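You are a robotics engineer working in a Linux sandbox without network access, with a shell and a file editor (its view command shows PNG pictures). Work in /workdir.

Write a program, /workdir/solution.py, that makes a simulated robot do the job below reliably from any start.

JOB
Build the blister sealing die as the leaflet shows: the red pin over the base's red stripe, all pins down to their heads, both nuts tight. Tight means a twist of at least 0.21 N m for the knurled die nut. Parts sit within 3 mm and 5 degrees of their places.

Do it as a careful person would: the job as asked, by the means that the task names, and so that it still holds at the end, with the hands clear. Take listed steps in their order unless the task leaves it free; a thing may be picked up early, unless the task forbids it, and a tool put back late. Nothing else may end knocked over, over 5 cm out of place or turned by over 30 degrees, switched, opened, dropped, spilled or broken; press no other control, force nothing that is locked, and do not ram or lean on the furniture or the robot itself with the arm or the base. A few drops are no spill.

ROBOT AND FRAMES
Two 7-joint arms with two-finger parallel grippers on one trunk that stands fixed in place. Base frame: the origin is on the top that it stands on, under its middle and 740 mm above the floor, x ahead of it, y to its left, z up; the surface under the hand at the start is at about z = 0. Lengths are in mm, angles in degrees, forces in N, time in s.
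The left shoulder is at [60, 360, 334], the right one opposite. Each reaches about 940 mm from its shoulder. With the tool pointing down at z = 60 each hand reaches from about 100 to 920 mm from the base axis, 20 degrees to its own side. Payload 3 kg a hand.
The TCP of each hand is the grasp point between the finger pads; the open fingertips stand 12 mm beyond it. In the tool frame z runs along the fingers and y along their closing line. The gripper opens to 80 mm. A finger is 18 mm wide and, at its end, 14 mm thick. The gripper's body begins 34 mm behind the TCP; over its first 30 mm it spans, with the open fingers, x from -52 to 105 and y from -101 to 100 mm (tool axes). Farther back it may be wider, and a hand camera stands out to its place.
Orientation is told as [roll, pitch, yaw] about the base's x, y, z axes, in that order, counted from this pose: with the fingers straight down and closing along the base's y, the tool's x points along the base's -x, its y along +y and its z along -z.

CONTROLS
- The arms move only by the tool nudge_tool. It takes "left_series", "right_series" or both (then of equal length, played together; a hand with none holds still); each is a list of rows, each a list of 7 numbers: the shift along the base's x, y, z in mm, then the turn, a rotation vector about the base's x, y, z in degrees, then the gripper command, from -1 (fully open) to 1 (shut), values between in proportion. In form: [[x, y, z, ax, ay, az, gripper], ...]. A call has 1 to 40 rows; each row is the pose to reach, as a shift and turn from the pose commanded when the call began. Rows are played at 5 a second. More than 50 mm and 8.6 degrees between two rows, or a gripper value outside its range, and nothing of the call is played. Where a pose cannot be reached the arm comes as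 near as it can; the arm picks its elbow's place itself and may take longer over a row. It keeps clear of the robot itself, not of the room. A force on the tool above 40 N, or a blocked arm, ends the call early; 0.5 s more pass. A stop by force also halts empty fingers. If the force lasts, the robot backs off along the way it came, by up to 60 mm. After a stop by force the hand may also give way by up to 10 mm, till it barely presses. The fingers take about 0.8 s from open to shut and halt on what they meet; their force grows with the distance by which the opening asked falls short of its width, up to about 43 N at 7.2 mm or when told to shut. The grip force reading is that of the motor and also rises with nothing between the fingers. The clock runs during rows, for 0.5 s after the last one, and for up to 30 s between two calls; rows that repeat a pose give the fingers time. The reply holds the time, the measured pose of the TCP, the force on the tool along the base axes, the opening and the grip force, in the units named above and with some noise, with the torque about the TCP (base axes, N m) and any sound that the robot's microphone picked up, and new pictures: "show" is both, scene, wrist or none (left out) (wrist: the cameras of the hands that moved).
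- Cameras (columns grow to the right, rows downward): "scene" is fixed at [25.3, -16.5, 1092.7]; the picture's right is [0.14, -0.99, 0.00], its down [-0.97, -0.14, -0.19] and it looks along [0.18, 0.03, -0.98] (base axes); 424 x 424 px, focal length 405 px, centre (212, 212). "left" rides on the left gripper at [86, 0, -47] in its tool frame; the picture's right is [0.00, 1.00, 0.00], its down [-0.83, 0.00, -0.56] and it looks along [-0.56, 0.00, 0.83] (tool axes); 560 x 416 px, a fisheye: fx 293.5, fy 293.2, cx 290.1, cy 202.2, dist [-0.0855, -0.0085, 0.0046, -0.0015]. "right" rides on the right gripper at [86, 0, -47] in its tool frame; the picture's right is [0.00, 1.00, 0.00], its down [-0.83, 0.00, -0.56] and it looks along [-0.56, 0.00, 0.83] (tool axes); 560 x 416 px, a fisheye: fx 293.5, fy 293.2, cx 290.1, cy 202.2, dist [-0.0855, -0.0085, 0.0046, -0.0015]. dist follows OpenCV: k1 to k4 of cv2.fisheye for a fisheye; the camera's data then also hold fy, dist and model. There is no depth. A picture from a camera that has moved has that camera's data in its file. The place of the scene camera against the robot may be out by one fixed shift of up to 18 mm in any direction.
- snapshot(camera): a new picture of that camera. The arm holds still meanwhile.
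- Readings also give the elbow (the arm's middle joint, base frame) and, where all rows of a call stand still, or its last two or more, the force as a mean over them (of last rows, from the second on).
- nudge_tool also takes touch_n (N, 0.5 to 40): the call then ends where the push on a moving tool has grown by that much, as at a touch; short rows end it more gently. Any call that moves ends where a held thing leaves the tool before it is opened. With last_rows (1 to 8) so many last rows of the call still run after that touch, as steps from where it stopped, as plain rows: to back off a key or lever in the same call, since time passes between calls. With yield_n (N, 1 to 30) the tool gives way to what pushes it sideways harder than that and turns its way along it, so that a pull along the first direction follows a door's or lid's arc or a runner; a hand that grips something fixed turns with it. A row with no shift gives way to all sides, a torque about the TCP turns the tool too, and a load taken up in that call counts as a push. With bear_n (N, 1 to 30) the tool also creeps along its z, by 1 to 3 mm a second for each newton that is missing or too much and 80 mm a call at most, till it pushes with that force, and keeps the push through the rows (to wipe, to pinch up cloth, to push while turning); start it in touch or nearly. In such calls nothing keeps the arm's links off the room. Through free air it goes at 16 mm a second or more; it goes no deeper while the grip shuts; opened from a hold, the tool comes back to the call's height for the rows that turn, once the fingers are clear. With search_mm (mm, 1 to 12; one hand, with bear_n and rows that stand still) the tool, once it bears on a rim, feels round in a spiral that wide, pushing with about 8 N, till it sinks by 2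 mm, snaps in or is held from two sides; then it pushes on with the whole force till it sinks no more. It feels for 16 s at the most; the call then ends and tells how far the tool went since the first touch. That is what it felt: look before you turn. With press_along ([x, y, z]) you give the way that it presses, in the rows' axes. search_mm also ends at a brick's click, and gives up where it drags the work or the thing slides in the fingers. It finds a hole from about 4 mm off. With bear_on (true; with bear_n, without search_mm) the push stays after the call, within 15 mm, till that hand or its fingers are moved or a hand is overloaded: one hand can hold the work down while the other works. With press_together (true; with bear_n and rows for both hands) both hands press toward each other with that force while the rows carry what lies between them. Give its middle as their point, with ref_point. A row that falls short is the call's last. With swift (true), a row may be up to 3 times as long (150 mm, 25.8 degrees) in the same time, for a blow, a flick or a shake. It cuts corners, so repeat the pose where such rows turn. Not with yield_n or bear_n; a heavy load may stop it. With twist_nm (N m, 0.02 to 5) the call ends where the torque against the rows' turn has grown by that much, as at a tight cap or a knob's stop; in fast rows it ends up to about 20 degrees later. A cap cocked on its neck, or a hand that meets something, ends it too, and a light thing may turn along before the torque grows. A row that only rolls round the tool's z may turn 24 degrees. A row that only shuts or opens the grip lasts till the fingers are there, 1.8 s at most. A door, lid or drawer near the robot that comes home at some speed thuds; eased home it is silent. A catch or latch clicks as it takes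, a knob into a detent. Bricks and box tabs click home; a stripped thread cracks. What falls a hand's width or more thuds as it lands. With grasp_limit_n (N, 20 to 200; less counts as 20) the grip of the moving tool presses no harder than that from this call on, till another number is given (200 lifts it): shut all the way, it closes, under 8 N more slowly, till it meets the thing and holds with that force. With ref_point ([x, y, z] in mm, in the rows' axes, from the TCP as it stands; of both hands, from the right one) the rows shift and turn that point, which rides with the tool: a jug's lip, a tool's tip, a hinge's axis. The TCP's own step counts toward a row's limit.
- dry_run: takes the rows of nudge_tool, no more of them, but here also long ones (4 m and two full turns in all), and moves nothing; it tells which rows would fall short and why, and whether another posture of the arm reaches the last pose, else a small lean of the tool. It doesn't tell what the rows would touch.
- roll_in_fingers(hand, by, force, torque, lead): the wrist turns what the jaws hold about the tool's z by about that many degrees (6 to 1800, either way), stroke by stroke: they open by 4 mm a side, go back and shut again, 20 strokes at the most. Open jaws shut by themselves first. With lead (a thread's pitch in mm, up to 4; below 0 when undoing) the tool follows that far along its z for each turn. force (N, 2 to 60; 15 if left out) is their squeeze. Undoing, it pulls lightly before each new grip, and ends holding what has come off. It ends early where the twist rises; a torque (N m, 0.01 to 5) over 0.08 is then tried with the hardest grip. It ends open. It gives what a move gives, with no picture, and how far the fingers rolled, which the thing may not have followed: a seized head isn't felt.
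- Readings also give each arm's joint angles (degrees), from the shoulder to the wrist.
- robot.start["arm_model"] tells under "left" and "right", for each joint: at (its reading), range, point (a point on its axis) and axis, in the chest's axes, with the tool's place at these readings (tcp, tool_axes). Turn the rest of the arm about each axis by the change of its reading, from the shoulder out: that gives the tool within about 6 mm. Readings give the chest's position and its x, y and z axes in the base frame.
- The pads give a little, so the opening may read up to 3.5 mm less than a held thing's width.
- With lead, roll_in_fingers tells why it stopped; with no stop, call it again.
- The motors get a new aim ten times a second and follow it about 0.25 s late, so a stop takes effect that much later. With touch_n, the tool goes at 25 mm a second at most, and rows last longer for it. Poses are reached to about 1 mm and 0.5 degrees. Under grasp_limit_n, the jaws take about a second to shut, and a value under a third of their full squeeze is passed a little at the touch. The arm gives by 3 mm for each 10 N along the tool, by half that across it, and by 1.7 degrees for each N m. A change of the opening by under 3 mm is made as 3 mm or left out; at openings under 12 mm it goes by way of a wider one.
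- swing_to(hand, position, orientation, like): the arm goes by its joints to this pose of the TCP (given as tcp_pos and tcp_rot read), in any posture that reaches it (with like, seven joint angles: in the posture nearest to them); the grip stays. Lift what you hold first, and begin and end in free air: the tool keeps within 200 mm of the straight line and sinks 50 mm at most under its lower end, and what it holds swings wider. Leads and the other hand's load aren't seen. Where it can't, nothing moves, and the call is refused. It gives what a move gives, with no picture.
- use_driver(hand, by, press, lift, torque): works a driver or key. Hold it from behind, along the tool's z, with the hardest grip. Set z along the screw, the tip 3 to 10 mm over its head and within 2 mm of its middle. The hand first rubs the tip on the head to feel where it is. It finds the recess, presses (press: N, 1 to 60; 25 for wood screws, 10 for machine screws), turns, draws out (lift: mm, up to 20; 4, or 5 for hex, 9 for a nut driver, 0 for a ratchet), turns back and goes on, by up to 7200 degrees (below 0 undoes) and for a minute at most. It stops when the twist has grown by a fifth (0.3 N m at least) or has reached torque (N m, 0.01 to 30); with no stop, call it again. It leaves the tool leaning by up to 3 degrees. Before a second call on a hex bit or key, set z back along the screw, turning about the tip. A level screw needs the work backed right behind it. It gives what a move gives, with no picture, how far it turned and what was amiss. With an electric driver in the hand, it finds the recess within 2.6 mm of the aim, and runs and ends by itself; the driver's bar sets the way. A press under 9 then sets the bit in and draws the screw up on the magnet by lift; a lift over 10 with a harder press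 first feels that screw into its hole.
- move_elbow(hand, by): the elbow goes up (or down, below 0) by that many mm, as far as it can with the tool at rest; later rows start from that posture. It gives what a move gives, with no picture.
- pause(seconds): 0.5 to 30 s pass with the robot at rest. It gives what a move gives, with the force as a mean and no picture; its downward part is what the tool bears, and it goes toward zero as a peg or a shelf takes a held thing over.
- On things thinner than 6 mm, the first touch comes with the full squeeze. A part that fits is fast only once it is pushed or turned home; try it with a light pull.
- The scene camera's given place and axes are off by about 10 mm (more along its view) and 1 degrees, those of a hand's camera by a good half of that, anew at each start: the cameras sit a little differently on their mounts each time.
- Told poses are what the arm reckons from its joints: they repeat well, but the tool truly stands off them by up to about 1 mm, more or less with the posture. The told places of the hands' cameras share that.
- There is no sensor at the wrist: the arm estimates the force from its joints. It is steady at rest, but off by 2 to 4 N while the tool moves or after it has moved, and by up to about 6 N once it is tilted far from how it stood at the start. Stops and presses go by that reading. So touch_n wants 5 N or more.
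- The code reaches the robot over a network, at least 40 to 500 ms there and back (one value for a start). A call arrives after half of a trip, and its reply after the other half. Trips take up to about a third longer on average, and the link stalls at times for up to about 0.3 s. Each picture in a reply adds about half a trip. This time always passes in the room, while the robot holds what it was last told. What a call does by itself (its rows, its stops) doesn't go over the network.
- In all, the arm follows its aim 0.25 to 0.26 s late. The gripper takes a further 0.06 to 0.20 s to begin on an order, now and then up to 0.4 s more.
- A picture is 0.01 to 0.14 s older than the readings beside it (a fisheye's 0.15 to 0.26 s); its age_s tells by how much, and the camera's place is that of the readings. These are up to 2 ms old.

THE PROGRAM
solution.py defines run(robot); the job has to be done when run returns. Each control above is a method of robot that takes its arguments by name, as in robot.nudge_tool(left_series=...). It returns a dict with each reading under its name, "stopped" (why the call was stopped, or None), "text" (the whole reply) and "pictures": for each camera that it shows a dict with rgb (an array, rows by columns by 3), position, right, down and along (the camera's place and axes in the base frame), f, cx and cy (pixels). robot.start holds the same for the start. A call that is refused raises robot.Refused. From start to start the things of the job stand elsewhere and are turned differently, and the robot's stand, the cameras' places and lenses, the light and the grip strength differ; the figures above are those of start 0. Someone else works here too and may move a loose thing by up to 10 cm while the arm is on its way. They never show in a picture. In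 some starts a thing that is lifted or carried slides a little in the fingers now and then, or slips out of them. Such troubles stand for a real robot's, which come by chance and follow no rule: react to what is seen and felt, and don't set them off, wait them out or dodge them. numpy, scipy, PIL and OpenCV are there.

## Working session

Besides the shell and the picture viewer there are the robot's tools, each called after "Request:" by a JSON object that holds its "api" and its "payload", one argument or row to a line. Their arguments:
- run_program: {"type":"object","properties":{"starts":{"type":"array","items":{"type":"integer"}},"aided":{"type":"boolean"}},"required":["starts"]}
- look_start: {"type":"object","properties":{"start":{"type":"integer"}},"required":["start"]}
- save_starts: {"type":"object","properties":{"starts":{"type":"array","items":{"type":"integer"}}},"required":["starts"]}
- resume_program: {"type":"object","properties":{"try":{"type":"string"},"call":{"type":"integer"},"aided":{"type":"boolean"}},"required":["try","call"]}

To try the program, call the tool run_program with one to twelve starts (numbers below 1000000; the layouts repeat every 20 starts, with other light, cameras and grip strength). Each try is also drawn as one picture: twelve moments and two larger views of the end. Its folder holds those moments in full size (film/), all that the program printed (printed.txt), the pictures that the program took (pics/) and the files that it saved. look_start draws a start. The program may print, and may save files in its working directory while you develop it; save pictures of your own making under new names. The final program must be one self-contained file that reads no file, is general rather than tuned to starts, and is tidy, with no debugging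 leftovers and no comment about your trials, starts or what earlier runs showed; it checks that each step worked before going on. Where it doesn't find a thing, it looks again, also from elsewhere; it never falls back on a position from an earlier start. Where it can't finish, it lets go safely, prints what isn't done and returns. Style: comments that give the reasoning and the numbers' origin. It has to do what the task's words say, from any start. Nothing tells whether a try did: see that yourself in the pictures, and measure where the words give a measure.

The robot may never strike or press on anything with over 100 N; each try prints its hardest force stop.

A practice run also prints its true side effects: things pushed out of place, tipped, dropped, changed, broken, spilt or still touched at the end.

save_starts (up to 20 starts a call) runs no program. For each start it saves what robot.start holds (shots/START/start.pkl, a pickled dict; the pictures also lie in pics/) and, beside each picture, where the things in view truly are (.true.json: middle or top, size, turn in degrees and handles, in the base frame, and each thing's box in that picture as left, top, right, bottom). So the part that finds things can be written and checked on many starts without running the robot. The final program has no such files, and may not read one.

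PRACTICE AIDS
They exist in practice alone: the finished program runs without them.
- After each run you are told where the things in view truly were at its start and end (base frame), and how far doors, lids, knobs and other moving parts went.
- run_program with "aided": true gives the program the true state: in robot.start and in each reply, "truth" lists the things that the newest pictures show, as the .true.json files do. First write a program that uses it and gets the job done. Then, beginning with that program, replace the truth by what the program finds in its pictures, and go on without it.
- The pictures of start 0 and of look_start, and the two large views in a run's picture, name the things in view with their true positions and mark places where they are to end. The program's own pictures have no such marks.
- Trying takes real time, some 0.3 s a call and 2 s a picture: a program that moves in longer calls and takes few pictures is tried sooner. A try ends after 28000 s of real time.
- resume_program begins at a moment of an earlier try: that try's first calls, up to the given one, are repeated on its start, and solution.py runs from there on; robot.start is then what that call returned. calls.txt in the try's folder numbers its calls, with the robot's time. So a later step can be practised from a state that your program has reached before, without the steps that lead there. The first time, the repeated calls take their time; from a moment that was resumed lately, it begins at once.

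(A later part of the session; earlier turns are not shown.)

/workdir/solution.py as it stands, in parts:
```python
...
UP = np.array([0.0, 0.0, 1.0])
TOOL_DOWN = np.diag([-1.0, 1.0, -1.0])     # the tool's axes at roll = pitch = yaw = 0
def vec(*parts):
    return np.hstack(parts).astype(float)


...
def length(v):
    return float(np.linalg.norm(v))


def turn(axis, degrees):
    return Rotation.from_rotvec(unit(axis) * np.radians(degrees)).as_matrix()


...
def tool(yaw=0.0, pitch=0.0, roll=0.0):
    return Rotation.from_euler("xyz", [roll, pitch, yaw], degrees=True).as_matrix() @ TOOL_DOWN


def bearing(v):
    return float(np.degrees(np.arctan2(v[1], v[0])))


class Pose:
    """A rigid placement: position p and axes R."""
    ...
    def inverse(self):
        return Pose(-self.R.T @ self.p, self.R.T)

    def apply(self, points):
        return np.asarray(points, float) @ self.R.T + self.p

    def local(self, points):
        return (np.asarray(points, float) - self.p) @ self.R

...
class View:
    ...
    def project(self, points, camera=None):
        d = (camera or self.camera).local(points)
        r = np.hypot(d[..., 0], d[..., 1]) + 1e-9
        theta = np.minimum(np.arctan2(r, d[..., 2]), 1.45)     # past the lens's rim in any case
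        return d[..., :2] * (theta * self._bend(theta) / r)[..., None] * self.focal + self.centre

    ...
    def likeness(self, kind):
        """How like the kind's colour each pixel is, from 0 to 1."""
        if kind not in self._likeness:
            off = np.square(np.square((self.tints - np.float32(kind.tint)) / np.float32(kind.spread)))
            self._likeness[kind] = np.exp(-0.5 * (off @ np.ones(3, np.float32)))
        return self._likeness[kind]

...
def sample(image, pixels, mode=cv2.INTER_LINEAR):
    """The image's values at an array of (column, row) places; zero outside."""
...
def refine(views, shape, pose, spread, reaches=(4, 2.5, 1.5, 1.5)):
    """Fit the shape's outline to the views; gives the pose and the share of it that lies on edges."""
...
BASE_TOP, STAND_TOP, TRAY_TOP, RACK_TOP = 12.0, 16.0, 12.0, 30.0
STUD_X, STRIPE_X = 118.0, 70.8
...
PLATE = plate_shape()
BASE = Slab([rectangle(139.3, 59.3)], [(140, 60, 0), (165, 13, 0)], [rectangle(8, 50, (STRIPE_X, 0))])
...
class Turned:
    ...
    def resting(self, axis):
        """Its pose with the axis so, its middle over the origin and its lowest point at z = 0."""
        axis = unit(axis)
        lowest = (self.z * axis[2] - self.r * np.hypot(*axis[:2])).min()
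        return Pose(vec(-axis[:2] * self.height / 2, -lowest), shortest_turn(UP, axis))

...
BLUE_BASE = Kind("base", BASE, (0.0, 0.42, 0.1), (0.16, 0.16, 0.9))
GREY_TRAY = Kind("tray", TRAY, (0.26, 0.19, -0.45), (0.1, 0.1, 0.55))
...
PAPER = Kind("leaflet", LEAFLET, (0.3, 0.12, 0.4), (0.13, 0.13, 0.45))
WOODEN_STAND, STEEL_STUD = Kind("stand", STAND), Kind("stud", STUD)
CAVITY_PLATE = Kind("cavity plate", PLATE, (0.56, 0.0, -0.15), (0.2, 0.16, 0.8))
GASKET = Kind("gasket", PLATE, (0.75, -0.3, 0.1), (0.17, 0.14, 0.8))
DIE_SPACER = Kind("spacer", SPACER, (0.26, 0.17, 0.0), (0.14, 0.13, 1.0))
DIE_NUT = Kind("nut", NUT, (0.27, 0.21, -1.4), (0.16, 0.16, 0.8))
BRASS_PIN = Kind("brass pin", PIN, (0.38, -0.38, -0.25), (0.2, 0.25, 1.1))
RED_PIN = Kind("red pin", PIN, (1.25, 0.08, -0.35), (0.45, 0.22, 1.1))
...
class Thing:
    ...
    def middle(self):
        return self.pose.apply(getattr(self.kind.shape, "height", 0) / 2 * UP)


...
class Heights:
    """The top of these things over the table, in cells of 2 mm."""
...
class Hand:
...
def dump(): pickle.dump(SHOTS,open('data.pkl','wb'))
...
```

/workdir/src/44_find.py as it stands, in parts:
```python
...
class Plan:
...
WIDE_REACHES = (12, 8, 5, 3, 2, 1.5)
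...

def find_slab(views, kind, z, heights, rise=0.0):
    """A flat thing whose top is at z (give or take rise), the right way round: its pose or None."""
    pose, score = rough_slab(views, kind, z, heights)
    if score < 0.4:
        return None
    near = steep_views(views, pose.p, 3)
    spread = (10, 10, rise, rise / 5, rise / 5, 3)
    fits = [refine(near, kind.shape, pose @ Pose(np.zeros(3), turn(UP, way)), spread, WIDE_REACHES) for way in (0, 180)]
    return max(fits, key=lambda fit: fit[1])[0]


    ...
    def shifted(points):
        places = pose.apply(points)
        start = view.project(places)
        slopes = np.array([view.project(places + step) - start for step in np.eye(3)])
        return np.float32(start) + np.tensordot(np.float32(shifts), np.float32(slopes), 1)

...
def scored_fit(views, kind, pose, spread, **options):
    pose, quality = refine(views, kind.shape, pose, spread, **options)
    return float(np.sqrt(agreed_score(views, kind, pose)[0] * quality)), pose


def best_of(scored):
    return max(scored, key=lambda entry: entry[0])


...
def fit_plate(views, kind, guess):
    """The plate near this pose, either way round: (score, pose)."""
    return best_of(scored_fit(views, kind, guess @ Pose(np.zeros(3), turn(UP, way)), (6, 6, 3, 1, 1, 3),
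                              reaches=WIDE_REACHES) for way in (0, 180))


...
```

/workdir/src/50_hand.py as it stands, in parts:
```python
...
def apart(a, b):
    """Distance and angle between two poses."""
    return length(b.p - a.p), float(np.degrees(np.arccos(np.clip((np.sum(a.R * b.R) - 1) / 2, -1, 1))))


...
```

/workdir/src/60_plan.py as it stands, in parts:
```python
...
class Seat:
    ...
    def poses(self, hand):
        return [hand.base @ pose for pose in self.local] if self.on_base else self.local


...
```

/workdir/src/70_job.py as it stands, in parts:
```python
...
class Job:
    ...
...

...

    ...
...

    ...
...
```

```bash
            [Seat(DIE_NUT, spun(vec(stud, THREAD_START)), STUD_HEIGHT - THREAD_START, 0) for stud in studs]]


Grasp = namedtuple("Grasp", "cost hand pose held")
Placing = namedtuple("Placing", "cost part short")      # the part's pose, and how far above it the hand must stop

PLAY = 6.0                  # between each open finger and the part
HOVER, OVERVIEW = 45.0, 115.0       # the heights over a grasp from which the part is looked at


def grasp_poses(thing):
    """Tool poses that close on the thing, each as (cost, pose, the ends of the band that is gripped)."""
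    kind, pose = thing.kind, thing.pose
    if kind.shape is PLATE:     # off its middle, its weight tries to turn it in the fingers
        web = (PLATE_HALF[1] + WINDOW_HALF[1]) / 2
        spots = [((x / 22) ** 2, vec(x, y, 0)) for x in range(-45, 46, 15) for y in (-web, web)]
        closings, leans, sides = [pose.R[:, 1], -pose.R[:, 1]], range(-30, 31, 5), [0]
    else:
        spots = [(0, np.zeros(3))]
        across = unit(np.cross(UP, pose.axis))
        closings = circle(24) if abs(pose.axis[2]) > 0.99 else [across, -across]
        leans, sides = [0, *(s * lean for lean in (10, 20, 30, 40, 45, 50) for s in (-1, 1))], [0, -4, 4]
    lift = (kind.hold - np.mean(kind.band)) * max(pose.axis[2], 0)
    for closing, lean in itertools.product(closings, leans):
        level = unit(closing * [1, 1, 0])
        axes = shortest_turn(level, closing) @ tool(bearing(level) - 90, lean)
        for (cost, spot), side in itertools.product(spots, sides):
            band = pose.apply(spot + np.outer(kind.band, UP))
            place = band.mean(0) + lift * UP + side * np.cross(UP, level)
            yield cost + (lean / 28) ** 2 + abs(side) / 6, Pose(place, axes), band


def as_held(thing, grasp):
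    """The thing's pose in the tool frame; a spacer has no top, so it counts from the end toward the hand."""
    pose = thing.pose
    if thing.kind is DIE_SPACER and pose.axis @ grasp.axis > 0:
        pose = pose @ Pose(SPACER.height * UP, turn([1, 0, 0], 180))
    return grasp.inverse() @ pose


def grasps(hand, thing, others):
    """The ways in which this hand can take the thing from among the others, a Grasp each."""
    options = [(cost + hand.strain(pose), pose, band) for cost, pose, band in grasp_poses(thing)]
    options = [option for option in options if option[0] < 30]
    if not options:
        return []
    around, with_it = Heights(others), Heights(others + [thing])
    poses, opening = [pose for _, pose, _ in options], thing.kind.width + 2 * PLAY
    fingers, body = placed(finger_points(opening, 1.5), poses), placed(BODY, poses)
    # Where something is in the way, the grasp is taken that much higher up.
    rises = -np.minimum.reduce([around.gaps(fingers) - 1, with_it.gaps(body, 4) - 3,
                                around.gaps(hand.forearm(poses), 20) - 10]).clip(max=0)
    tight = 0.8 * (around.gaps(fingers, 4) + rises < 0) + 0.4 * (around.gaps(body, 12) + rises < 0)
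    hidden = ~around.shows(placed(CAMERA_PLACE[None], poses)[:, 0] + HOVER * UP, np.array([b.mean(0) for *_, b in options]))
    found = []
    for (cost, pose, band), rise, extra in zip(options, rises, tight + 1.5 * hidden):
        pose = pose.raised(rise)
        line = pose.local(np.linspace(*band, 25))
        reach = length(band[1] - band[0])
        covered = reach * np.mean((np.abs(line[:, 0]) < 8.5) & (line[:, 2] > -7) & (line[:, 2] < TIP - 0.5))
        if covered >= 4:
            found.append(Grasp(cost + extra + 3 * max(1 - covered / min(reach, 11), 0), hand, pose, as_held(thing, pose)))
    return found


def best_placing(hand, held, seat, around):
    """The easiest way to bring a part that is held so to the seat: a Placing, or None."""
    parts, back = seat.poses(hand), held.inverse()
    tools = [part @ back for part in parts]
    leans = np.array([180 - pose.tilt for pose in tools])
    if leans.min() > (12 if seat.threaded else 56):
        return None
    costs, shorts = (leans / 40) ** 2, np.zeros(len(tools))
    for degrees in np.linspace(0, FIRST_STROKE, 6) if seat.threaded else [0]:
        poses = [turned_about(pose, part.p, degrees) for pose, part in zip(tools, parts)]
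        fingers, body = placed(finger_points(seat.kind.width + 2 * PLAY), poses), placed(BODY, poses)
        shorts = np.maximum.reduce([shorts, -around.gaps(fingers), 3 - around.gaps(body, 4),
                                    10 - around.gaps(hand.forearm(poses), 20)])
        costs += [hand.strain(pose) / (3 if seat.threaded else 1) for pose in poses]
        costs += 0.4 * (around.gaps(body, 12) + shorts < 0)
    if seat.threaded:       # the stroke must not pass the end of the last joint
        costs[np.array([not -190 < hand.polar(pose)[2] + hand.sign * FIRST_STROKE < 100 for pose in tools])] = np.inf
    costs = np.where((shorts > seat.slack + 0.5) | (leans > 56), np.inf, costs + shorts / 6)
    best = int(costs.argmin())
    return Placing(costs[best], parts[best], shorts[best]) if np.isfinite(costs[best]) else None


def best_plan(options, seats, around):
    """The cheapest pair of a grasp and a placing: (grasp, seat, placing), or None."""
    best, least, known = None, np.inf, {}
    for grasp in sorted(options, key=lambda grasp: grasp.cost):
        if grasp.cost >= least:
            break
        for seat in seats:
            # Grasps that differ only by a turn about a round part's axis place it alike.
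            axes = grasp.held.R if seat.kind.shape is PLATE else grasp.held.axis
            key = grasp.hand, seat, *np.rint(grasp.held.p), *np.rint(20 * axes.ravel())
            if key not in known:
                known[key] = best_placing(grasp.hand, grasp.held, seat, around)
            if known[key] and grasp.cost + known[key].cost < least:
                best, least = (grasp, seat), grasp.cost + known[key].cost
    return best and (*best, best_placing(best[0].hand, best[0].held, best[1], around))


def resting_seats(thing, hands, around):
    """Clear places that both arms reach, to put a part down and take it anew: upright, or else lying so
    that one of the hands can take it at the slant that will bring it upright."""
    if thing.kind.shape is PLATE:
        return [[Seat(thing.kind, [thing.pose], 0, 4, on_base=False)]]
    room = ndimage.distance_transform_edt(around.z < 1, Heights.STEP) * ((Heights.X > 140) & (Heights.X < 540))
    for hand in hands:
        room *= np.abs(np.hypot(Heights.X - hand.shoulder[0], Heights.Y - hand.shoulder[1]) - 535) < 195
    upright, lying = [], []
    for _ in range(3):
        cell = np.unravel_index(room.argmax(), room.shape)
        spot = vec(Heights.X[cell], Heights.Y[cell], 0)
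        if room[cell] < 32:
            break
        room *= np.hypot(Heights.X - spot[0], Heights.Y - spot[1]) > 120
        upright.append(Seat(thing.kind, spun(spot), 0, 1, on_base=False))
        for hand in hands:
            axis = turn(UP, bearing(spot - hand.shoulder) - 115 * hand.sign)[:, 0]
            poses = [thing.kind.shape.resting(axis).shifted(spot) @ spin for spin in spun(np.zeros(3))]
            lying.append(Seat(thing.kind, poses, 0, 4, on_base=False))
    return [upright, lying] if thing.kind.shape is not PIN or thing.pose.tilt < 8 else [lying]


E
cat > src/70_job.py <<'E'
# ------------------------------------------------------------------ the job

# Tool poses (x, y, z, pitch) from which the hands' cameras cover the table; all are over the leaflet's top.
SURVEY = {"left": [(420, 260, 380, 5), (360, 340, 320, 28), (340, -30, 320, 28)],
          "right": [(420, -330, 380, 5), (360, -420, 320, 28), (340, -30, 320, 28)]}
SURVEY_SHIFTS = [(0, 0, 0), (70, -60, 0), (-40, -110, 0), (40, 60, 0)]      # for one survey after another
ROUND_THE_DIE = [(0, 25, 170), (55, 10, 190), (0, 0, 130), (-55, 10, 190), (-95, 20, 220)]     # yaw, pitch, z
PARK = (370, 560, 420)      # leaves the other arm the most room
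PITCH = 1.25                # of the studs' M8 thread
TIGHT = 0.4                 # N m: the 0.21 asked for, plus the torque reading's drift of 0.12, plus some


def looking_at(point, yaw, pitch, z):
    """The tool pose at height z that has the point a little above the fingers in the picture."""
    axes = tool(yaw, pitch)
    camera, sight = axes @ CAMERA_PLACE, axes @ [-0.45, 0, 0.89]
    return Pose(point + (z + camera[2] - point[2]) / sight[2] * sight - camera, axes)


class Job:
    def __init__(self, robot):
        self.robot = robot
        self.hands = [Hand(robot, "left"), Hand(robot, "right")]
        self.active = None          # the hand that is over the table; the other one is parked
        self.steps = leaflet_steps()
        self.fixtures, self.stands = {}, []
        self.loose = []             # the parts that are still to be fitted
        self.built = {}             # seat: the part on it
        self.tight = set()          # the seats whose nuts are tight
        self.doubts = []            # things that a close look did not bear out
        self.surveys = 0

    def things(self, but=None):
        base = self.fixtures.get(BLUE_BASE)
        studs = [Thing(STEEL_STUD, base.pose @ Pose(vec(stud, 0))) for stud in STUD_HOLES if base]
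        known = [*self.fixtures.values(), *self.stands, *studs, *self.built.values(), *self.loose]
        return [thing for thing in known if thing is not but]

    def open_seats(self, kind=None):
        return [seat for step in self.steps for seat in step if seat not in self.built and kind in (None, seat.kind)]

    # ---- moving about

    def airspace(self, but=None):
        """What a hand keeps above on its way: a pin may stand anywhere, and so may a leaflet not yet seen."""
        return Heights(self.things(but), least=40 if self.surveys else Tent.HEIGHT)

    def travel(self, hand, goal):
        self.use(hand)
        hand.travel(goal, self.airspace(hand.load))

    def use(self, hand):
        if self.active is not hand:
            self.park()
            self.active = hand

    def park(self):
        if self.active:
            self.active.travel(Pose(np.multiply(PARK, (1, self.active.sign, 1)), tool()), self.airspace())
            self.active = None

    def views_from(self, hand, poses):
        views = []
        hand.grip = -1.0
        for pose in poses:
            try:
                self.travel(hand, pose)
            except Trouble as trouble:      # the picture is of use from wherever the hand got to
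                print(trouble)
            views.append(hand.look())
        return views

    def views_of_die(self, hand, base):
        return self.views_from(hand, [looking_at(base.p, hand.sign * yaw, *rest) for yaw, *rest in ROUND_THE_DIE])

    # ---- taking stock

    def survey_views(self, shift):
        order = sorted(self.hands, key=lambda hand: hand is not self.active)
        return {hand: self.views_from(hand, [Pose(vec(place) + np.multiply(shift, (1, hand.sign, 1)), tool(0, pitch))
                                             for *place, pitch in SURVEY[hand.side]]) for hand in order}

    def set_up(self):
        """Find the base, calibrate both hand cameras on it, and take stock of everything else."""
        for hand in self.hands:
            hand.go(Pose(vec(hand.aim.p[:2], PARK[2]), hand.aim.R))
        for hand in self.hands[::-1]:
            self.use(hand)
        for shift in SURVEY_SHIFTS:
            surveyed = self.survey_views(shift)
            views = sum(surveyed.values(), [])
            self.find_fixtures(views)
            base = find_slab(views, BLUE_BASE, BASE_TOP, Heights(self.things()))
            self.surveys += PAPER in self.fixtures
            if base and all(self.calibrate(hand, base) for hand in reversed(surveyed)):
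                break
        else:
            raise Trouble("the die's base was not found")
        self.fixtures[BLUE_BASE] = Thing(BLUE_BASE, between(*(hand.base for hand in self.hands), 0.5))
        for hand, own in surveyed.items():
            for view in own:
                view.correct(hand.mount_error)
        self.take_stock(views)

    def calibrate(self, hand, rough):
        views = self.views_of_die(hand, rough)
        hand.mount_error, hand.base, quality = best_of_calibrations(views, rough)
        return quality > 0.75

    def find_fixtures(self, views):
        for kind, top in ((PAPER, 0), (GREY_TRAY, TRAY_TOP), (WHITE_RACK, RACK_TOP)):
            upright = [thing for thing in self.fixtures.values() if thing.kind is PAPER]
            pose = find_leaflet(views) if kind is PAPER else find_slab(views, kind, top, Heights(upright))
            if pose:
                self.fixtures[kind] = Thing(kind, pose)

    def survey(self):
        surveyed = self.survey_views(SURVEY_SHIFTS[self.surveys % len(SURVEY_SHIFTS)])
        self.surveys += 1
        self.take_stock(sum(surveyed.values(), []))

    def take_stock(self, views):
        self.find_fixtures(views)
        earlier, self.loose = self.loose, []
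        for kind, thickness in ((CAVITY_PLATE, 10), (GASKET, 5)):
            if self.open_seats(kind):
                pose = find_plate(views, kind, STAND_TOP + thickness, Heights(self.things()))
                self.loose += [Thing(kind, pose)] if pose else [thing for thing in earlier if thing.kind is kind]
                if pose and len(self.stands) < 2 and not self.built:
                    self.stands.append(Thing(WOODEN_STAND, Pose(vec(pose.p[:2], STAND_TOP), pose.R)))
        floor = Heights(self.things())
        plan = Plan(views, 20, floor, draped=True)
        for kind in (DIE_SPACER, BRASS_PIN, RED_PIN, DIE_NUT):
            wanted = len(self.open_seats(kind))
            found = find_turned(plan, kind, floor) if wanted else []
            found = [(score / (2 if near_any(thing, self.doubts) else 1), thing) for score, thing in found
                     if not near_any(thing, self.built.values())]
            # A part that is hidden now is taken to be where it was, unless a better find turns up.
            found += [(0.45, thing) for thing in earlier if thing.kind is kind
                      and not near_any(thing, [other for _, other in found])]
            self.loose += [thing for _, thing in sorted(found, key=lambda entry: -entry[0])[:wanted]]
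        # Awkward parts come first, while the die is lowest: those that have fallen over, then the nearest.
        die = self.fixtures[BLUE_BASE].pose
        self.loose.sort(key=lambda thing: (thing.pose.tilt < 20, length(np.maximum(np.abs(die.local(thing.middle)[:2]) - BASE.half, 0))))

    # ---- one part

    def plan(self, thing, seats, kept=None):
        """Grasp and placing for the thing: straight onto one of the seats, or else onto a clear place."""
        others = self.things(but=thing)
        around = Heights(others)
        for targets in [seats, *resting_seats(thing, self.hands, around)][:1 if thing.kind.shape is PLATE else None]:
            for _ in range(14):
                options = []
                for grasp in (grasp for hand in self.hands for grasp in grasps(hand, thing, others)):
                    same = kept and grasp.hand is kept.hand and apart(grasp.pose, kept.pose)[1] < 12
                    options.append(grasp._replace(cost=grasp.cost + 0.3 * (grasp.hand is not self.active) - 0.6 * bool(same)))
                plan = best_plan(options, targets, around)
                if not plan:
                    break
                if self.within_reach(thing, *plan):
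                    return plan
        raise Trouble(f"no way was found to take the {thing.kind.name}")

    def within_reach(self, thing, grasp, seat, placing):
        """Try the whole way in a dry run; the end that fails is shunned from then on."""
        hand, airspace = grasp.hand, self.airspace(thing)
        self.use(hand)
        seated = placing.part @ grasp.held.inverse()
        there = hand.route(hand.aim, grasp.pose.raised(OVERVIEW), airspace, np.zeros((0, 3)))
        onward = hand.route(grasp.pose, seated.raised(seat.depth), airspace, grasp.held.apply(thing.kind.shape.bulk))
        fetch = [*thinned(there, 10), grasp.pose.raised(OVERVIEW), grasp.pose]
        bring = [*thinned(onward, 10), seated]
        if seat.threaded:
            bring += [turned_about(seated, placing.part.p, share * FIRST_STROKE) for share in (0.25, 0.5, 0.75, 1)]
        if hand.reaches(fetch + bring + [bring[-1].raised(70)]):
            return True
        hand.shunned.append((seated if hand.reaches(fetch) else grasp.pose, 4))
        return False

    def approach(self, thing, seats):
        """Bring a hand over the thing and look closely, until the plan fits what is seen."""
        grasp = None
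        for _ in range(4):
            looked = grasp
            grasp, seat, _ = self.plan(thing, seats, kept=looked)
            hand = grasp.hand
            if looked and hand is looked.hand and np.all(np.less(apart(grasp.pose, looked.pose), (20, 20))):
                return grasp, seat
            hand.grip = 1 - (thing.kind.width + 2 * PLAY) / 40
            self.travel(hand, grasp.pose.raised(OVERVIEW))
            views = [hand.look()]
            hand.go(grasp.pose.raised(HOVER), step=25)
            views.append(hand.look())
            if thing.kind.shape is PLATE:
                score, pose = fit_plate(views, thing.kind, thing.pose)
            else:
                floor = Heights([other for other in self.things() if not isinstance(other.kind.shape, Turned)])
                score, pose = fit_turned(views, thing.kind, floor, thing.middle, 14, 1.0, [thing.pose])
            if score < 0.45:
                self.loose.remove(thing)
                self.doubts.append(thing)
                hand.shunned.append((grasp.pose, 1))
                raise Trouble(f"the {thing.kind.name} is not where it was seen")
            thing.pose = pose
        raise Trouble(f"the {thing.kind.name} looks different from every side")

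    def pick(self, thing, grasp):
        hand, kind = grasp.hand, thing.kind
        hand.go(grasp.pose.raised(HOVER))
        hand.go(grasp.pose.raised(32), step=15)
        blocked = hand.feel_to(grasp.pose.p[2], 7, step=4) > grasp.pose.p[2] + 2
        if not blocked:
            hand.set_opening(0)
        # The pads give, so the opening reads up to 2 mm under the part's width.
        if blocked or abs(hand.opening - (kind.width - 0.8)) > 2.5:
            hand.shunned.append((grasp.pose, 1))
            self.let_go(hand, kind)
            raise Trouble(f"the {kind.name} was not gripped")
        self.loose.remove(thing)
        hand.load, hand.held = thing, centred(kind, as_held(thing, hand.pose))
        hand.go(hand.aim.raised(20), step=7)

    def let_go(self, hand, kind):
        hand.load = None
        hand.set_opening(kind.width + 2 * PLAY)
        hand.move(hand.aim.raised(20), step=7)
        hand.move(hand.aim.raised(HOVER - 20))

    def carry(self, hand, seats):
        """Carry the load over one of the seats, see how it sits in the fingers, and aim it."""
        kind, around = hand.load.kind, Heights(self.things())
        for _ in range(4):
            plan = best_plan([Grasp(0, hand, None, hand.held)], seats, around)
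            if not plan:
                break
            _, seat, placing = plan
            self.travel(hand, (placing.part @ hand.held.inverse()).raised(seat.depth + 20))
            before, (score, seen) = hand.held, fit_held(hand.look(), kind, hand.held)
            if score > 0.3:
                hand.held = seen
            if np.all(np.less(apart(before, hand.held), (5, 6))):
                return seat, placing
        raise Trouble(f"the {kind.name} sits badly in the fingers")

    def lower(self, hand, seat, placing):
        """Feel the load down onto the seat; True if it got there."""
        seated = placing.part @ hand.held.inverse()
        end, rim = seated.p[2] + placing.short, seated.p[2] + seat.depth
        hand.go(seated.raised(seat.depth + 12))
        hand.go(seated.raised(seat.depth + 5), step=4)
        if seat.threaded:
            return self.start_thread(hand, placing.part.p, rim)
        if seat.depth and hand.feel_to(max(rim - 8, end), 6, step=2) > rim - 5:
            hand.play([hand.aim] * 3, bear_n=8, search_mm=5)
            if hand.pose.p[2] > rim - 5:
                return False
        if hand.feel_to(end - 2, 8) > end + 2 and seat.depth:       # a tight fit wants a firmer push
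            hand.feel_to(end - 2, 25, step=2)
        return hand.pose.p[2] < seated.p[2] + seat.slack + 2

    def start_thread(self, hand, stud, rim):
        """Turn the nut on under a light push; True if it then holds against a light pull."""
        if hand.feel_to(rim - 7, 6, step=1.5) > rim - 1:
            hand.play([hand.aim] * 3, bear_n=5, search_mm=4)
        axis = hand.pose.apply(hand.held.p)
        stroke = [turned_about(hand.aim, axis, share * FIRST_STROKE) for share in np.linspace(0.05, 1, 20)]
        hand.play(stroke, bear_n=3)
        before = hand.pose.p[2]
        return hand.feel_to(before + 6, 7, step=1) < before + 3.5

    def place(self, hand, seats):
        """Put the load on one of the seats and let go; gives that seat."""
        thing = hand.load
        for _ in range(4):
            seat, placing = self.carry(hand, seats)
            if self.lower(hand, seat, placing):
                thing.pose = placing.part
                self.let_go(hand, thing.kind)
                self.loose.insert(0, thing)
                return seat
            hand.shunned.append((placing.part @ hand.held.inverse(), 0.7))
            hand.go(hand.aim.raised(seat.depth + 15), step=10)
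        raise Trouble(f"the {thing.kind.name} would not go on")

    def seen_on(self, seat, hand, views):
        """The seat's part as these views show it, and its height over the seat; None if it isn't there."""
        home = seat.poses(hand)[0].raised(STACK - THREAD_START if seat.threaded else 0)
        score, pose = fit_seated(views, seat.kind, home, 13 if seat.threaded else seat.depth)
        if score < (0.5 if seat.kind.shape is PLATE else 0.3):
            return None, None
        return pose, float(np.abs(pose.apply(seat.kind.shape.bulk) - home.apply(seat.kind.shape.bulk))[:, 2].max())

    def install(self, seats):
        """Fit the next loose part to one of these seats, or bring it a step nearer to that."""
        thing = next((thing for thing in self.loose if thing.kind is seats[0].kind), None)
        if not thing:
            raise Trouble(f"no loose {seats[0].kind.name} is in sight")
        grasp, seat = self.approach(thing, seats)
        hand = grasp.hand
        self.pick(thing, grasp)
        seat = self.place(hand, [seat])
        if not seat.on_base:
            return
        pose, height = self.seen_on(seat, hand, [hand.look()])
        allowed = np.inf if seat.threaded else 2.2
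        if pose is None or height > allowed:
            pose, height = self.seen_on(seat, hand, self.views_of_die(hand, hand.base))
        if pose is None and not seat.threaded:
            self.loose.remove(thing)
            raise Trouble(f"the {thing.kind.name} did not stay on its seat")
        if pose is None or height <= allowed:
            self.loose.remove(thing)
            self.built[seat] = thing
        else:       # it hangs above its seat, and is taken again from there
            thing.pose = pose

    def recover(self):
        """Put down what is held, and take stock anew."""
        hand = self.active
        if hand and hand.load:
            thing = hand.load
            try:
                self.place(hand, sum(resting_seats(thing, self.hands, Heights(self.things())), []))
            except Trouble:
                if hand.load:
                    hand.feel_to(0, 6, step=4)
                    self.let_go(hand, thing.kind)
        self.survey()

    # ---- the nuts

    def grip_nut(self, seat, height, twist):
        """Set the open fingers of the better placed hand round the nut, with the tool along the stud."""
        def upright(hand):
            stud = seat.poses(hand)[0].p
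            return Pose(stud + (STACK - THREAD_START + height + DIE_NUT.hold + 1) * UP,
                        tool(bearing(stud - hand.shoulder) + hand.sign * twist))

        hand = min(self.hands, key=lambda hand: hand.strain(upright(hand)) + 0.5 * (hand is not self.active))
        pose = upright(hand)
        hand.grip = 1 - (DIE_NUT.width + 2 * PLAY) / 40
        self.travel(hand, pose.raised(HOVER))
        seen, now = self.seen_on(seat, hand, [hand.look()])
        height, pose = (now, pose.raised(now - height)) if seen else (height, pose)
        hand.go(pose.raised(22), step=15)
        if hand.feel_to(pose.p[2], 7, step=4) > pose.p[2] + 3:
            raise Trouble("the fingers did not get round the nut")
        return hand, height

    def tighten(self, seat):
        hand, height = self.grip_nut(seat, THREAD_START - STACK, Hand.MID_TWIST)
        for _ in range(5):      # a call turns the nut by some 900 degrees; it needs 2200
            hand.note(self.robot.roll_in_fingers(hand=hand.side, by=1800, force=15, torque=0.3, lead=PITCH))
            hand.aim, hand.grip = hand.pose, 1 - hand.opening / 40
            if hand.stopped:
                break
        hand.move(hand.aim.raised(HOVER), step=15)
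        # That stop comes just as the nut meets the gasket. The last strokes are measured, with the hardest grip.
        for _ in range(4):
            hand, height = self.grip_nut(seat, 0, Hand.MID_TWIST)
            if height > 2.2:
                raise Trouble("the nut is not down yet")
            hand.set_opening(0)
            if hand.opening < DIE_NUT.width - 4:
                raise Trouble("the nut was not gripped")
            hand.move(turned_about(hand.aim, hand.aim.p, -40), step_degrees=2, twist_nm=TIGHT)
            tight = "torque grew" in hand.stopped
            self.let_go(hand, DIE_NUT)
            if tight:
                self.tight.add(seat)
                self.built[seat].pose = seat.poses(hand)[0].raised(STACK - THREAD_START)
                return
        raise Trouble("the nut did not come tight")

    # ---- all of it

    def final_check(self):
        """Look the die over; a pin that is not down to its head is a loose part again."""
        hand = self.active or self.hands[0]
        views = self.views_of_die(hand, hand.base)
        for seat, thing in list(self.built.items()):
            if seat.kind.shape is PIN:
                pose, height = self.seen_on(seat, hand, views)
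                if pose is None or height > 2.2:
                    del self.built[seat]
                    self.loose += [Thing(thing.kind, pose)] if pose else []

    def next_action(self):
        """Do the next thing that the leaflet asks for; False when all is done."""
        slack_nuts = [seat for seat in self.built if seat.threaded and seat not in self.tight]
        if slack_nuts:
            self.tighten(slack_nuts[0])
        elif self.open_seats():
            self.install(self.open_seats(self.open_seats()[0].kind))
        else:
            self.final_check()
            return bool(self.open_seats())
        return True

    def build(self):
        self.set_up()
        progress, setbacks, troubled = 0, 0, False
        while setbacks < 9:
            try:
                if troubled:
                    self.recover()
                troubled = False
                if not self.next_action():
                    return
            except Trouble as trouble:
                print(trouble)
                troubled = True
            done = len(self.built) + len(self.tight)
            progress, setbacks = max(done, progress), 0 if done > progress else setbacks + 1

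    def leave(self):
        """Set down what may still be held, park, and tell what is left undone."""
        hand = self.active
        try:
            if hand and hand.load:
                kind = hand.load.kind
                hand.feel_to(0, 6, step=4)
                self.let_go(hand, kind)
            self.park()
        except Trouble as trouble:
            print(trouble)
        undone = [f"a {seat.kind.name} is not fitted" for seat in self.open_seats()]
        undone += ["a nut is not tight" for seat in self.built if seat.threaded and seat not in self.tight]
        print("Not done: " + "; ".join(undone) if undone else "The die is built and both nuts are tight.")


def run(robot):
    job = Job(robot)
    try:
        job.build()
    except (Trouble, robot.Refused) as trouble:
        print(trouble)
    job.leave()
E
python - <<'E'
p='/workdir/src/00_head.py'; s=open(p).read()
s=s.replace("import itertools\n","import itertools\nfrom collections import namedtuple\n"); open(p,'w').write(s)
p='/workdir/src/44_find.py'; s=open(p).read()
s=s.replace('''def postures(shape):''','''def find_plate(views, kind, z, heights):
    """A plate on its stand, at height z, or wherever else it has come to lie: its pose or None."""
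    fits = []
    for top in (z, z - STAND_TOP, z + 18):
        pose = find_slab(views, kind, top, heights, rise=0 if top == z else 10)
        if pose:
            score, _ = scored_fit(steep_views(views, pose.p, 3), kind, pose, (1, 1, 1, 0.2, 0.2, 0.2))
            fits.append((score * (1 if top == z else 0.9), pose))
            if score > 0.6:
                break
    return best_of(fits)[1] if fits else None


def near_any(thing, others):
    reach = thing.kind.shape.radius + 12
    return any(other.kind is thing.kind and length((other.middle - thing.middle)[:2]) < reach for other in others)


def postures(shape):''')
s=s.replace('''        if score > 0.2 and all(length(thing.middle - t.middle) > kind.shape.radius + 12 for _, t in kept):''','''        if score > 0.2 and not near_any(thing, [other for _, other in kept]):''')
open(p,'w').write(s)
p='/workdir/src/60_plan.py'; s=open(p).read()
s=s.replace('''def grasps(hand, thing, others):''','''def centred(kind, held):
    """The pose in the tool frame that shutting jaws give the part: square between the pads, in their middle."""
    spot = np.mean(kind.band) * UP
    if kind.shape is PLATE:
        spot[:2] = held.inverse().p[:2] * [1, 0] + [0, np.sign(held.inverse().p[1]) * WEB_Y]
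        squared = shortest_turn(held.R[:, 1], held.R[:, 1] * [0, 1, 0]) @ held.R
    else:
        squared = shortest_turn(held.axis, held.axis * [1, 0, 1]) @ held.R
    return Pose(held.apply(spot) * [1, 0, 1] - squared @ spot, squared)


def thinned(poses, count):
    return [poses[k] for k in np.unique(np.linspace(0, len(poses) - 1, count).round().astype(int))]


def grasps(hand, thing, others):''')
s=s.replace('''        web = (PLATE_HALF[1] + WINDOW_HALF[1]) / 2
''','').replace("for y in (-web, web)]","for y in (-WEB_Y, WEB_Y)]")
open(p,'w').write(s)
p='/workdir/src/30_shapes.py'; s=open(p).read()
s=s.replace("PLATE_HALF, WINDOW_HALF = (135.0, 56.0), (60.0, 19.0)\n","PLATE_HALF, WINDOW_HALF = (135.0, 56.0), (60.0, 19.0)\nWEB_Y = (PLATE_HALF[1] + WINDOW_HALF[1]) / 2\n")
open(p,'w').write(s)
E
cat >> src/40_calib.py <<'E'
E
cat t3.py t4.py | head -50
```

```text
exec(open('dev.py').read())
ims=[];ref=None
for f in DATA:
    L,T,B=calset(f)
    for h in ('left','right'):
        y,z=np.meshgrid(np.arange(-70,70,.2),np.arange(20,-25,-.2))
        st=[]
        for e in L:
            if e['hand']==h:
                v=e['v']; P=np.dstack([np.full_like(y,9),y+np.sign(y)*(e['width']-80)/2,z]); st.append(sample(v.rgb,v.project(v.tool.apply(P)),cv2.INTER_CUBIC))
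        im=np.median(st,0).astype(np.uint8)
        g=im.astype(np.float32).mean(2); g=g/np.percentile(g,95)
        # white side strip of each finger: inner edge (pad boundary) and tip
        prof=g[60:110].mean(0); d=np.gradient(ndimage.gaussian_filter1d(prof,2))
        def pk(d,a,b):
            i=a+np.argmax(d[a:b]); return i+0.5*(d[i-1]-d[i+1])/(d[i-1]-2*d[i]+d[i+1])
        yl=-70+.2*pk(-d,80,135); yr=-70+.2*pk(d,565,620)
        zs=[]
        for c in (int((yl-2+70)/.2),int((yr+2+70)/.2)):
            p=np.gradient(ndimage.gaussian_filter1d(im[:,c-3:c+4,2].astype(float).mean(1),2)); zs.append(20-.2*pk(p,10,70))
        print(f[-18:-9],h[0],B[h+'x'],'base',B[h].p-B['true'].p,round(B[h+'q'],2),'| finger mid %.2f half %.2f tip %.2f %.2f'%((yl+yr)/2,(yr-yl)/2,*zs))
        ims.append(np.hstack([im[:,:200],im[:,-200:]]))
grid(ims[:8],4)
exec(open('dev.py').read())
ims=[]
for f in DATA[:4]:
    L,T,B=calset(f)
    for tag in ('stud','pin','tray'):
        E=[e for e in L if e['tag']==tag]
        for k in range(0,len(E),2):
            if tag!='tray' and k>0: continue
            V=[e['v'] for e in E[k:k+2]]; xy=V[1].tool.p[:2]
            S,z={'stud':(STUD,12),'pin':(PIN,0),'tray':((SPACER,NUT)[k//2%2],4)}[tag]
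            P,q=refine(V,S,Pose([*xy,z+.7]),[2,2,2,0,0,0],(6,4,2.5,1.5,1.5))
            print(f[-18:-9],tag,P.p-[*xy,z],round(q,2))
            if f in DATA[:2]:
                ims+= [draw(V[0],[(S,P)],4,400),draw(V[1],[(S,P)],4,400)]
grid(ims,4)
```

```bash
cd /workdir && python - <<'E'
p='/workdir/src/44_find.py'; s=open(p).read()
s=s.replace('''def find_plate(''','''def find_base(views, heights):
    """The die's base, with its x toward the red stripe: its pose or None."""
    def redness(pose):
        stripe = pose.apply([[STRIPE_X, y, 0] for y in range(-40, 41, 10)])
        return sum(sample(view.likeness(RED_PIN), view.project(stripe)).sum() for view in views)

    pose = find_slab(views, BLUE_BASE, BASE_TOP, heights)
    return pose and max(both_ways(pose), key=redness)


def find_plate(''')
s=s.replace('''def find_slab(''','''def both_ways(pose):
    return [pose, pose @ Pose(np.zeros(3), turn(UP, 180))]


def find_slab(''')
s=s.replace("fits = [refine(near, kind.shape, pose @ Pose(np.zeros(3), turn(UP, way)), spread, WIDE_REACHES) for way in (0, 180)]","fits = [refine(near, kind.shape, way, spread, WIDE_REACHES) for way in both_ways(pose)]")
s=s.replace('''    return best_of(scored_fit(views, kind, guess @ Pose(np.zeros(3), turn(UP, way)), (6, 6, 3, 1, 1, 3),
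                              reaches=WIDE_REACHES) for way in (0, 180))''','''    return best_of(scored_fit(views, kind, way, (6, 6, 3, 1, 1, 3), reaches=WIDE_REACHES) for way in both_ways(guess))''')
open(p,'w').write(s)
p='/workdir/src/70_job.py'; s=open(p).read()
s=s.replace("base = find_slab(views, BLUE_BASE, BASE_TOP, Heights(self.things()))","base = find_base(views, Heights(self.things()))")
s=s.replace("best_of_calibrations(views, rough)","calibrate(views, rough)")
open(p,'w').write(s)
E
cat > devtools.py <<'E'


# ======================= dev logging =======================
import pickle, builtins, time, traceback, resource
LOG=open("log.txt","w"); META=open("views.pkl","wb")
np.set_printoptions(suppress=True,linewidth=220,precision=1)
class D: calls=0; t=0.0; truth=[]; job=None
def log(*a): builtins.print(f"[{D.calls} {D.t:.0f}s]",*a,file=LOG,flush=True)
def print(*a): log('PRINT',*a); builtins.print(f"[{D.calls}]",*[str(x)[:150] for x in a])
def ps(p):
    if p is None: return 'None'
    return f"{p.p} tilt {p.tilt:.1f}"+(f" az {bearing(p.axis):.0f}" if p.tilt>3 else '')+f" yaw {bearing(p.R[:,0]):.1f}"
def tp(p):
    r=Rotation.from_matrix(p.R@TOOL_DOWN).as_euler('xyz',degrees=True); return f"{p.p} rpy {r}"
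def tru(kind,near):
    n={'brass pin':'brass','red pin':'red stop'}.get(kind.name,kind.name.split()[0])
    c=[t for t in D.truth if n in t['name']]
    if not c: return 'truth -'
    t=min(c,key=lambda t:length(vec(t['centre'])-near))
    c=vec(t['centre']); 
    if kind.shape is PLATE: c[2]-=kind.band[0]/-2*-1
    return f"truth {c} tilt {t.get('tilt')} yaw {t['yaw']} ERR {near-c}"
class Spy:
    def __init__(s,r): s.r=r; s.start=r.start; s.Refused=r.Refused
    def __getattr__(s,n):
        f=getattr(s.r,n)
        def g(**k):
            r=f(**k); D.calls+=1; D.t=r.get('time',D.t)
            if n=='snapshot': D.truth=r.get('truth',[])
            if n=='dry_run':
                if 'every row' not in r['text']: log('  dry',r['text'][:170])
            elif n not in('pause','snapshot'):
                h=k.get('hand') or ('left' if 'left_series' in k else 'right')
                o={a:b for a,b in k.items() if a not in('show','left_series','right_series','hand')}
                x=' | '.join(l for l in r['text'].split('\n') if not l.startswith(('left_','right_','chest','time','stopped','truth')) and 'joints allow' not in l)[:200]
                log('    ',n[:5],h[0],len(k.get(h+'_series',[])),o or '',vec(r[h+'_tcp_pos']),vec(r[h+'_tcp_rot']),'F',vec(r[h+'_wrist_force']),'Tz',r[h+'_ft_torque'][2],'w',r[h+'_grip_width'],'q7',round(r[h+'_joint angles'][6]),'ez',round(r[h+'_elbow'][2]),('STOP '+r['stopped'][:95]) if r['stopped'] else '',x)
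            return r
        return g
_look=Hand.look
def look(h):
    v=_look(h); v.call=D.calls
    pickle.dump(dict(call=D.calls,hand=h.side,p=h.pose.p,R=h.pose.R,width=h.opening,mount=h.mount_error,truth=D.truth,who=[f.name for f in traceback.extract_stack()[-5:-1]],
        load=h.load and (h.load.kind.name,h.held.p,h.held.R)),META); META.flush()
    return v
Hand.look=look
def after(owner,name,show):
    f=getattr(owner,name) if owner else globals()[name]
    def g(*a,**k):
        t=time.process_time(); r=f(*a,**k); s=show(r,*a)
        if s: log(name,s,f'cpu {time.process_time()-t:.1f}')
        return r
    setattr(owner,name,g) if owner else globals().__setitem__(name,g)
def mid(k,p): return p.apply(k.shape.middle)
after(None,'calibrate',lambda r,*a:f"mount {r[0]} base {ps(r[1])} q {r[2]:.2f} from {a[1].p}")
after(None,'fit_plate',lambda r,v,k,g:f"{k.name} {r[0]:.2f} {ps(r[1])} {tru(k,mid(k,r[1]))}")
after(None,'fit_turned',lambda r,v,k,f,c,rad,*a:rad<15 and f"{k.name} {r[0]:.2f} {ps(r[1])} {tru(k,mid(k,r[1]))}")
after(None,'find_turned',lambda r,p,k,f:f"{k.name} "+' '.join(f"{s:.2f}@{t.middle.round().astype(int)}/{t.pose.tilt:.0f}" for s,t in r[:6]))
after(None,'fit_held',lambda r,v,k,h:f"{k.name} {r[0]:.2f} change {r[1].p-h.p} {apart(r[1],h)[1]:.1f}deg; world {ps(v.tool@r[1])} {tru(k,mid(k,v.tool@r[1]))}")
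after(None,'fit_seated',lambda r,v,k,s,d:f"{k.name} n={len(v)} {r[0]:.2f} off {r[1].p-s.p} tilt {r[1].tilt:.1f} {tru(k,mid(k,r[1]))}")
after(Job,'take_stock',lambda r,j,v:'\n      '+'\n      '.join(f"{t.kind.name} {ps(t.pose)}" for t in [*j.fixtures.values(),*j.loose])+'\n     ')
after(Job,'plan',lambda r,j,t,*a:f"{t.kind.name} at {ps(t.pose)} -> {r[0].hand.side} cost {r[0].cost:.1f}+{r[2].cost:.1f} grasp {tp(r[0].pose)} place {tp(r[2].part@r[0].held.inverse())} short {r[2].short:.1f} {'' if r[1].on_base else 'REST'}")
after(Job,'lower',lambda r,j,h,s,p:f"{s.kind.name} ok={r} over seat {(h.pose@h.held).p-p.part.p}")
_run=run
def run(robot):
    try: _run(Spy(robot))
    except Exception: log(traceback.format_exc()); raise
    finally: log('END cpu',round(time.process_time()),'MB',resource.getrusage(resource.RUSAGE_SELF).ru_maxrss//1000)
E
cat > mk.sh <<'E'
#!/bin/sh
cd /workdir; cat src/*.py devtools.py > solution.py; python -m pyflakes solution.py 2>/dev/null | head; python -c "import ast;ast.parse(open('/workdir/solution.py').read())"
E
chmod +x mk.sh; ./mk.sh
cat > tplan.py <<'E'
# offline planner test on all layouts, with a fake robot that only says yes to dry runs
from dev import *
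import json
class Fake:
    class Refused(Exception): pass
    def __init__(s,st): s.start=st
def layout(n):
    T={}
    for f in glob.glob(f'/workdir/shots/{n}/**/*.true.json',recursive=True):
        d=json.load(open(f)); d=d if isinstance(d,list) else d.get('things',d)
        for t in d: T[(t['name'],round(t['centre'][0]),round(t['centre'][1]))]=t
    return list(T.values())
def tp(p):
    r=Rotation.from_matrix(p.R@TOOL_DOWN).as_euler('xyz',degrees=True); return f"{p.p.round()} {r[1:].round()}"
def make(n):
    j=Job(Fake(pickle.load(open(f'/workdir/shots/{n}/start.pkl','rb')))); T=layout(n); j.surveys=1
    j.within_reach=lambda *a:True
    for t in T:
        c=vec(t['centre']); nm=t['name']; R=turn(UP,t['yaw'])
        if 'cavity' in nm:
            B=Pose([c[0]+20,c[1]-335,12],turn(UP,-90)); j.fixtures[BLUE_BASE]=Thing(BLUE_BASE,B)
            for h in j.hands: h.base=B
        if 'cavity' in nm or 'gasket' in nm:
            j.loose.append(Thing(CAVITY_PLATE if 'cav' in nm else GASKET,Pose(vec(c[:2],t['foot_top_z'][1]),R))); j.stands.append(Thing(WOODEN_STAND,Pose(vec(c[:2],16),R)))
        elif 'leaflet' in nm: j.fixtures[PAPER]=Thing(PAPER,Pose(vec(c[:2],0),R)@Pose([0,-100,0]))
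        elif 'tray' in nm: j.fixtures[GREY_TRAY]=Thing(GREY_TRAY,Pose(vec(c[:2],12),R))
        else:
            k=BRASS_PIN if 'brass' in nm else RED_PIN if 'red' in nm else DIE_NUT if 'nut' in nm else DIE_SPACER
            ax=turn([1,0,0],t['tilt'])@UP
            j.loose.append(Thing(k,k.shape.resting(ax).shifted(vec(c[:2],4 if k in(DIE_NUT,DIE_SPACER) else 0))))
    die=j.fixtures[BLUE_BASE].pose
    j.loose.sort(key=lambda thing: (thing.pose.tilt < 20, length(np.maximum(np.abs(die.local(thing.middle)[:2]) - BASE.half, 0))))
    return j
def simulate(j,verbose=True):
    n=0
    while j.open_seats() and n<20:
        n+=1; seats=j.open_seats(j.open_seats()[0].kind); th=next((t for t in j.loose if t.kind is seats[0].kind),None)
        if th is None: j.built[seats[0]]=Thing(seats[0].kind,seats[0].poses(j.hands[0])[0]); continue
        t0=time.time()
        try: g,s,p=j.plan(th,seats)
        except Trouble as e: print('   FAIL',e,th.pose.p); j.loose.remove(th); continue
        j.active=g.hand
        if verbose or g.cost+p.cost>1.5 or not s.on_base: print(f"   {th.kind.name[:6]:6} {g.hand.side[0]} {g.cost:.1f}+{p.cost:.1f} {tp(g.pose)} -> {tp(p.part@g.held.inverse())} short {p.short:.0f} {'' if s.on_base else 'REST'} {time.time()-t0:.1f}s")
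        th.pose=p.part
        if s.on_base: j.loose.remove(th); j.built[s]=th
if __name__=='__main__':
    for n in map(int,sys.argv[2:]): print(n); simulate(make(n),sys.argv[1]=='v')
E
python tplan.py v 0 8
```

```text
0
   spacer r 0.3+0.0 [ 434. -210.   30.] [ 0. 60.] -> [300. 138.  38.] [  0. 105.] short 0  1.1s
   spacer r 0.0+0.1 [ 424. -259.   30.] [ 0. 60.] -> [300. -98.  38.] [ 0. 90.] short 0  1.0s
   cavity r 0.1+0.0 [242. 355.  26.] [-5. 90.] -> [262.  20.  50.] [-5. 90.] short 0  0.3s
   gasket l 0.3+0.0 [ 242. -315.   27.] [  0. -90.] -> [262.  20.  61.] [  0. -90.] short 0  0.3s
   brass  l 0.0+0.0 [394. -66.  32.] [   0. -150.] -> [344. -20.  69.] [   0. -105.] short 0  1.1s
   brass  l 0.0+0.0 [426.  49.  32.] [   0. -120.] -> [344.  60.  69.] [  0. -90.] short 0  0.9s
   red pi l 0.9+0.1 [373.  69.  32.] [10.  0.] -> [300. -51.  69.] [  10. -150.] short 0  0.9s
   nut    l 0.3+0.1 [ 415. -308.   20.] [   0. -150.] -> [300. -98.  79.] [  0. -30.] short 0  1.4s
   nut    r 0.4+0.1 [ 405. -362.   20.] [ 0. 30.] -> [300. 138.  79.] [  0. 180.] short 0  0.9s
8
   spacer l 0.3+0.0 [ 367. -272.   30.] [   0. -105.] -> [ 250. -248.   38.] [   0. -120.] short 0  1.0s
   spacer l 0.3+0.0 [ 373. -322.   30.] [   0. -105.] -> [250. -12.  38.] [   0. -105.] short 0  0.8s
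   cavity r 0.3+0.3 [268. 205.  26.] [ 0. 90.] -> [ 288. -130.   50.] [ 0. 90.] short 0  0.4s
   gasket l 1.3+0.3 [ 192. -465.   27.] [-20. -90.] -> [ 212. -130.   61.] [-20. -90.] short 0  0.3s
   brass  l 0.1+0.1 [499. 146.  32.] [-10. -75.] -> [ 294. -170.   69.] [ -10. -105.] short 0  0.9s
   brass  l 0.0+0.0 [422. 217.  32.] [  0. -60.] -> [ 206. -130.   69.] [   0. -120.] short 0  1.0s
   brass  l 0.0+0.0 [424. 264.  32.] [  0. -60.] -> [294. -90.  69.] [   0. -105.] short 0  1.0s
   red pi l 0.0+0.0 [ 106. -177.   32.] [   0. -135.] -> [ 250. -201.   69.] [   0. -120.] short 0  0.7s
   nut    r 0.8+0.1 [ 380. -372.   20.] [  0. -30.] -> [250. -12.  79.] [   0. -180.] short 0  1.0s
   nut    r 0.2+0.0 [ 387. -426.   20.] [ 0. 45.] -> [390. 150.  16.] [  0. 105.] short 0 REST 4.0s
   nut    l 0.3+0.1 [390. 150.  16.] [  0. -75.] -> [ 250. -248.   79.] [  0. -45.] short 0  1.2s
```

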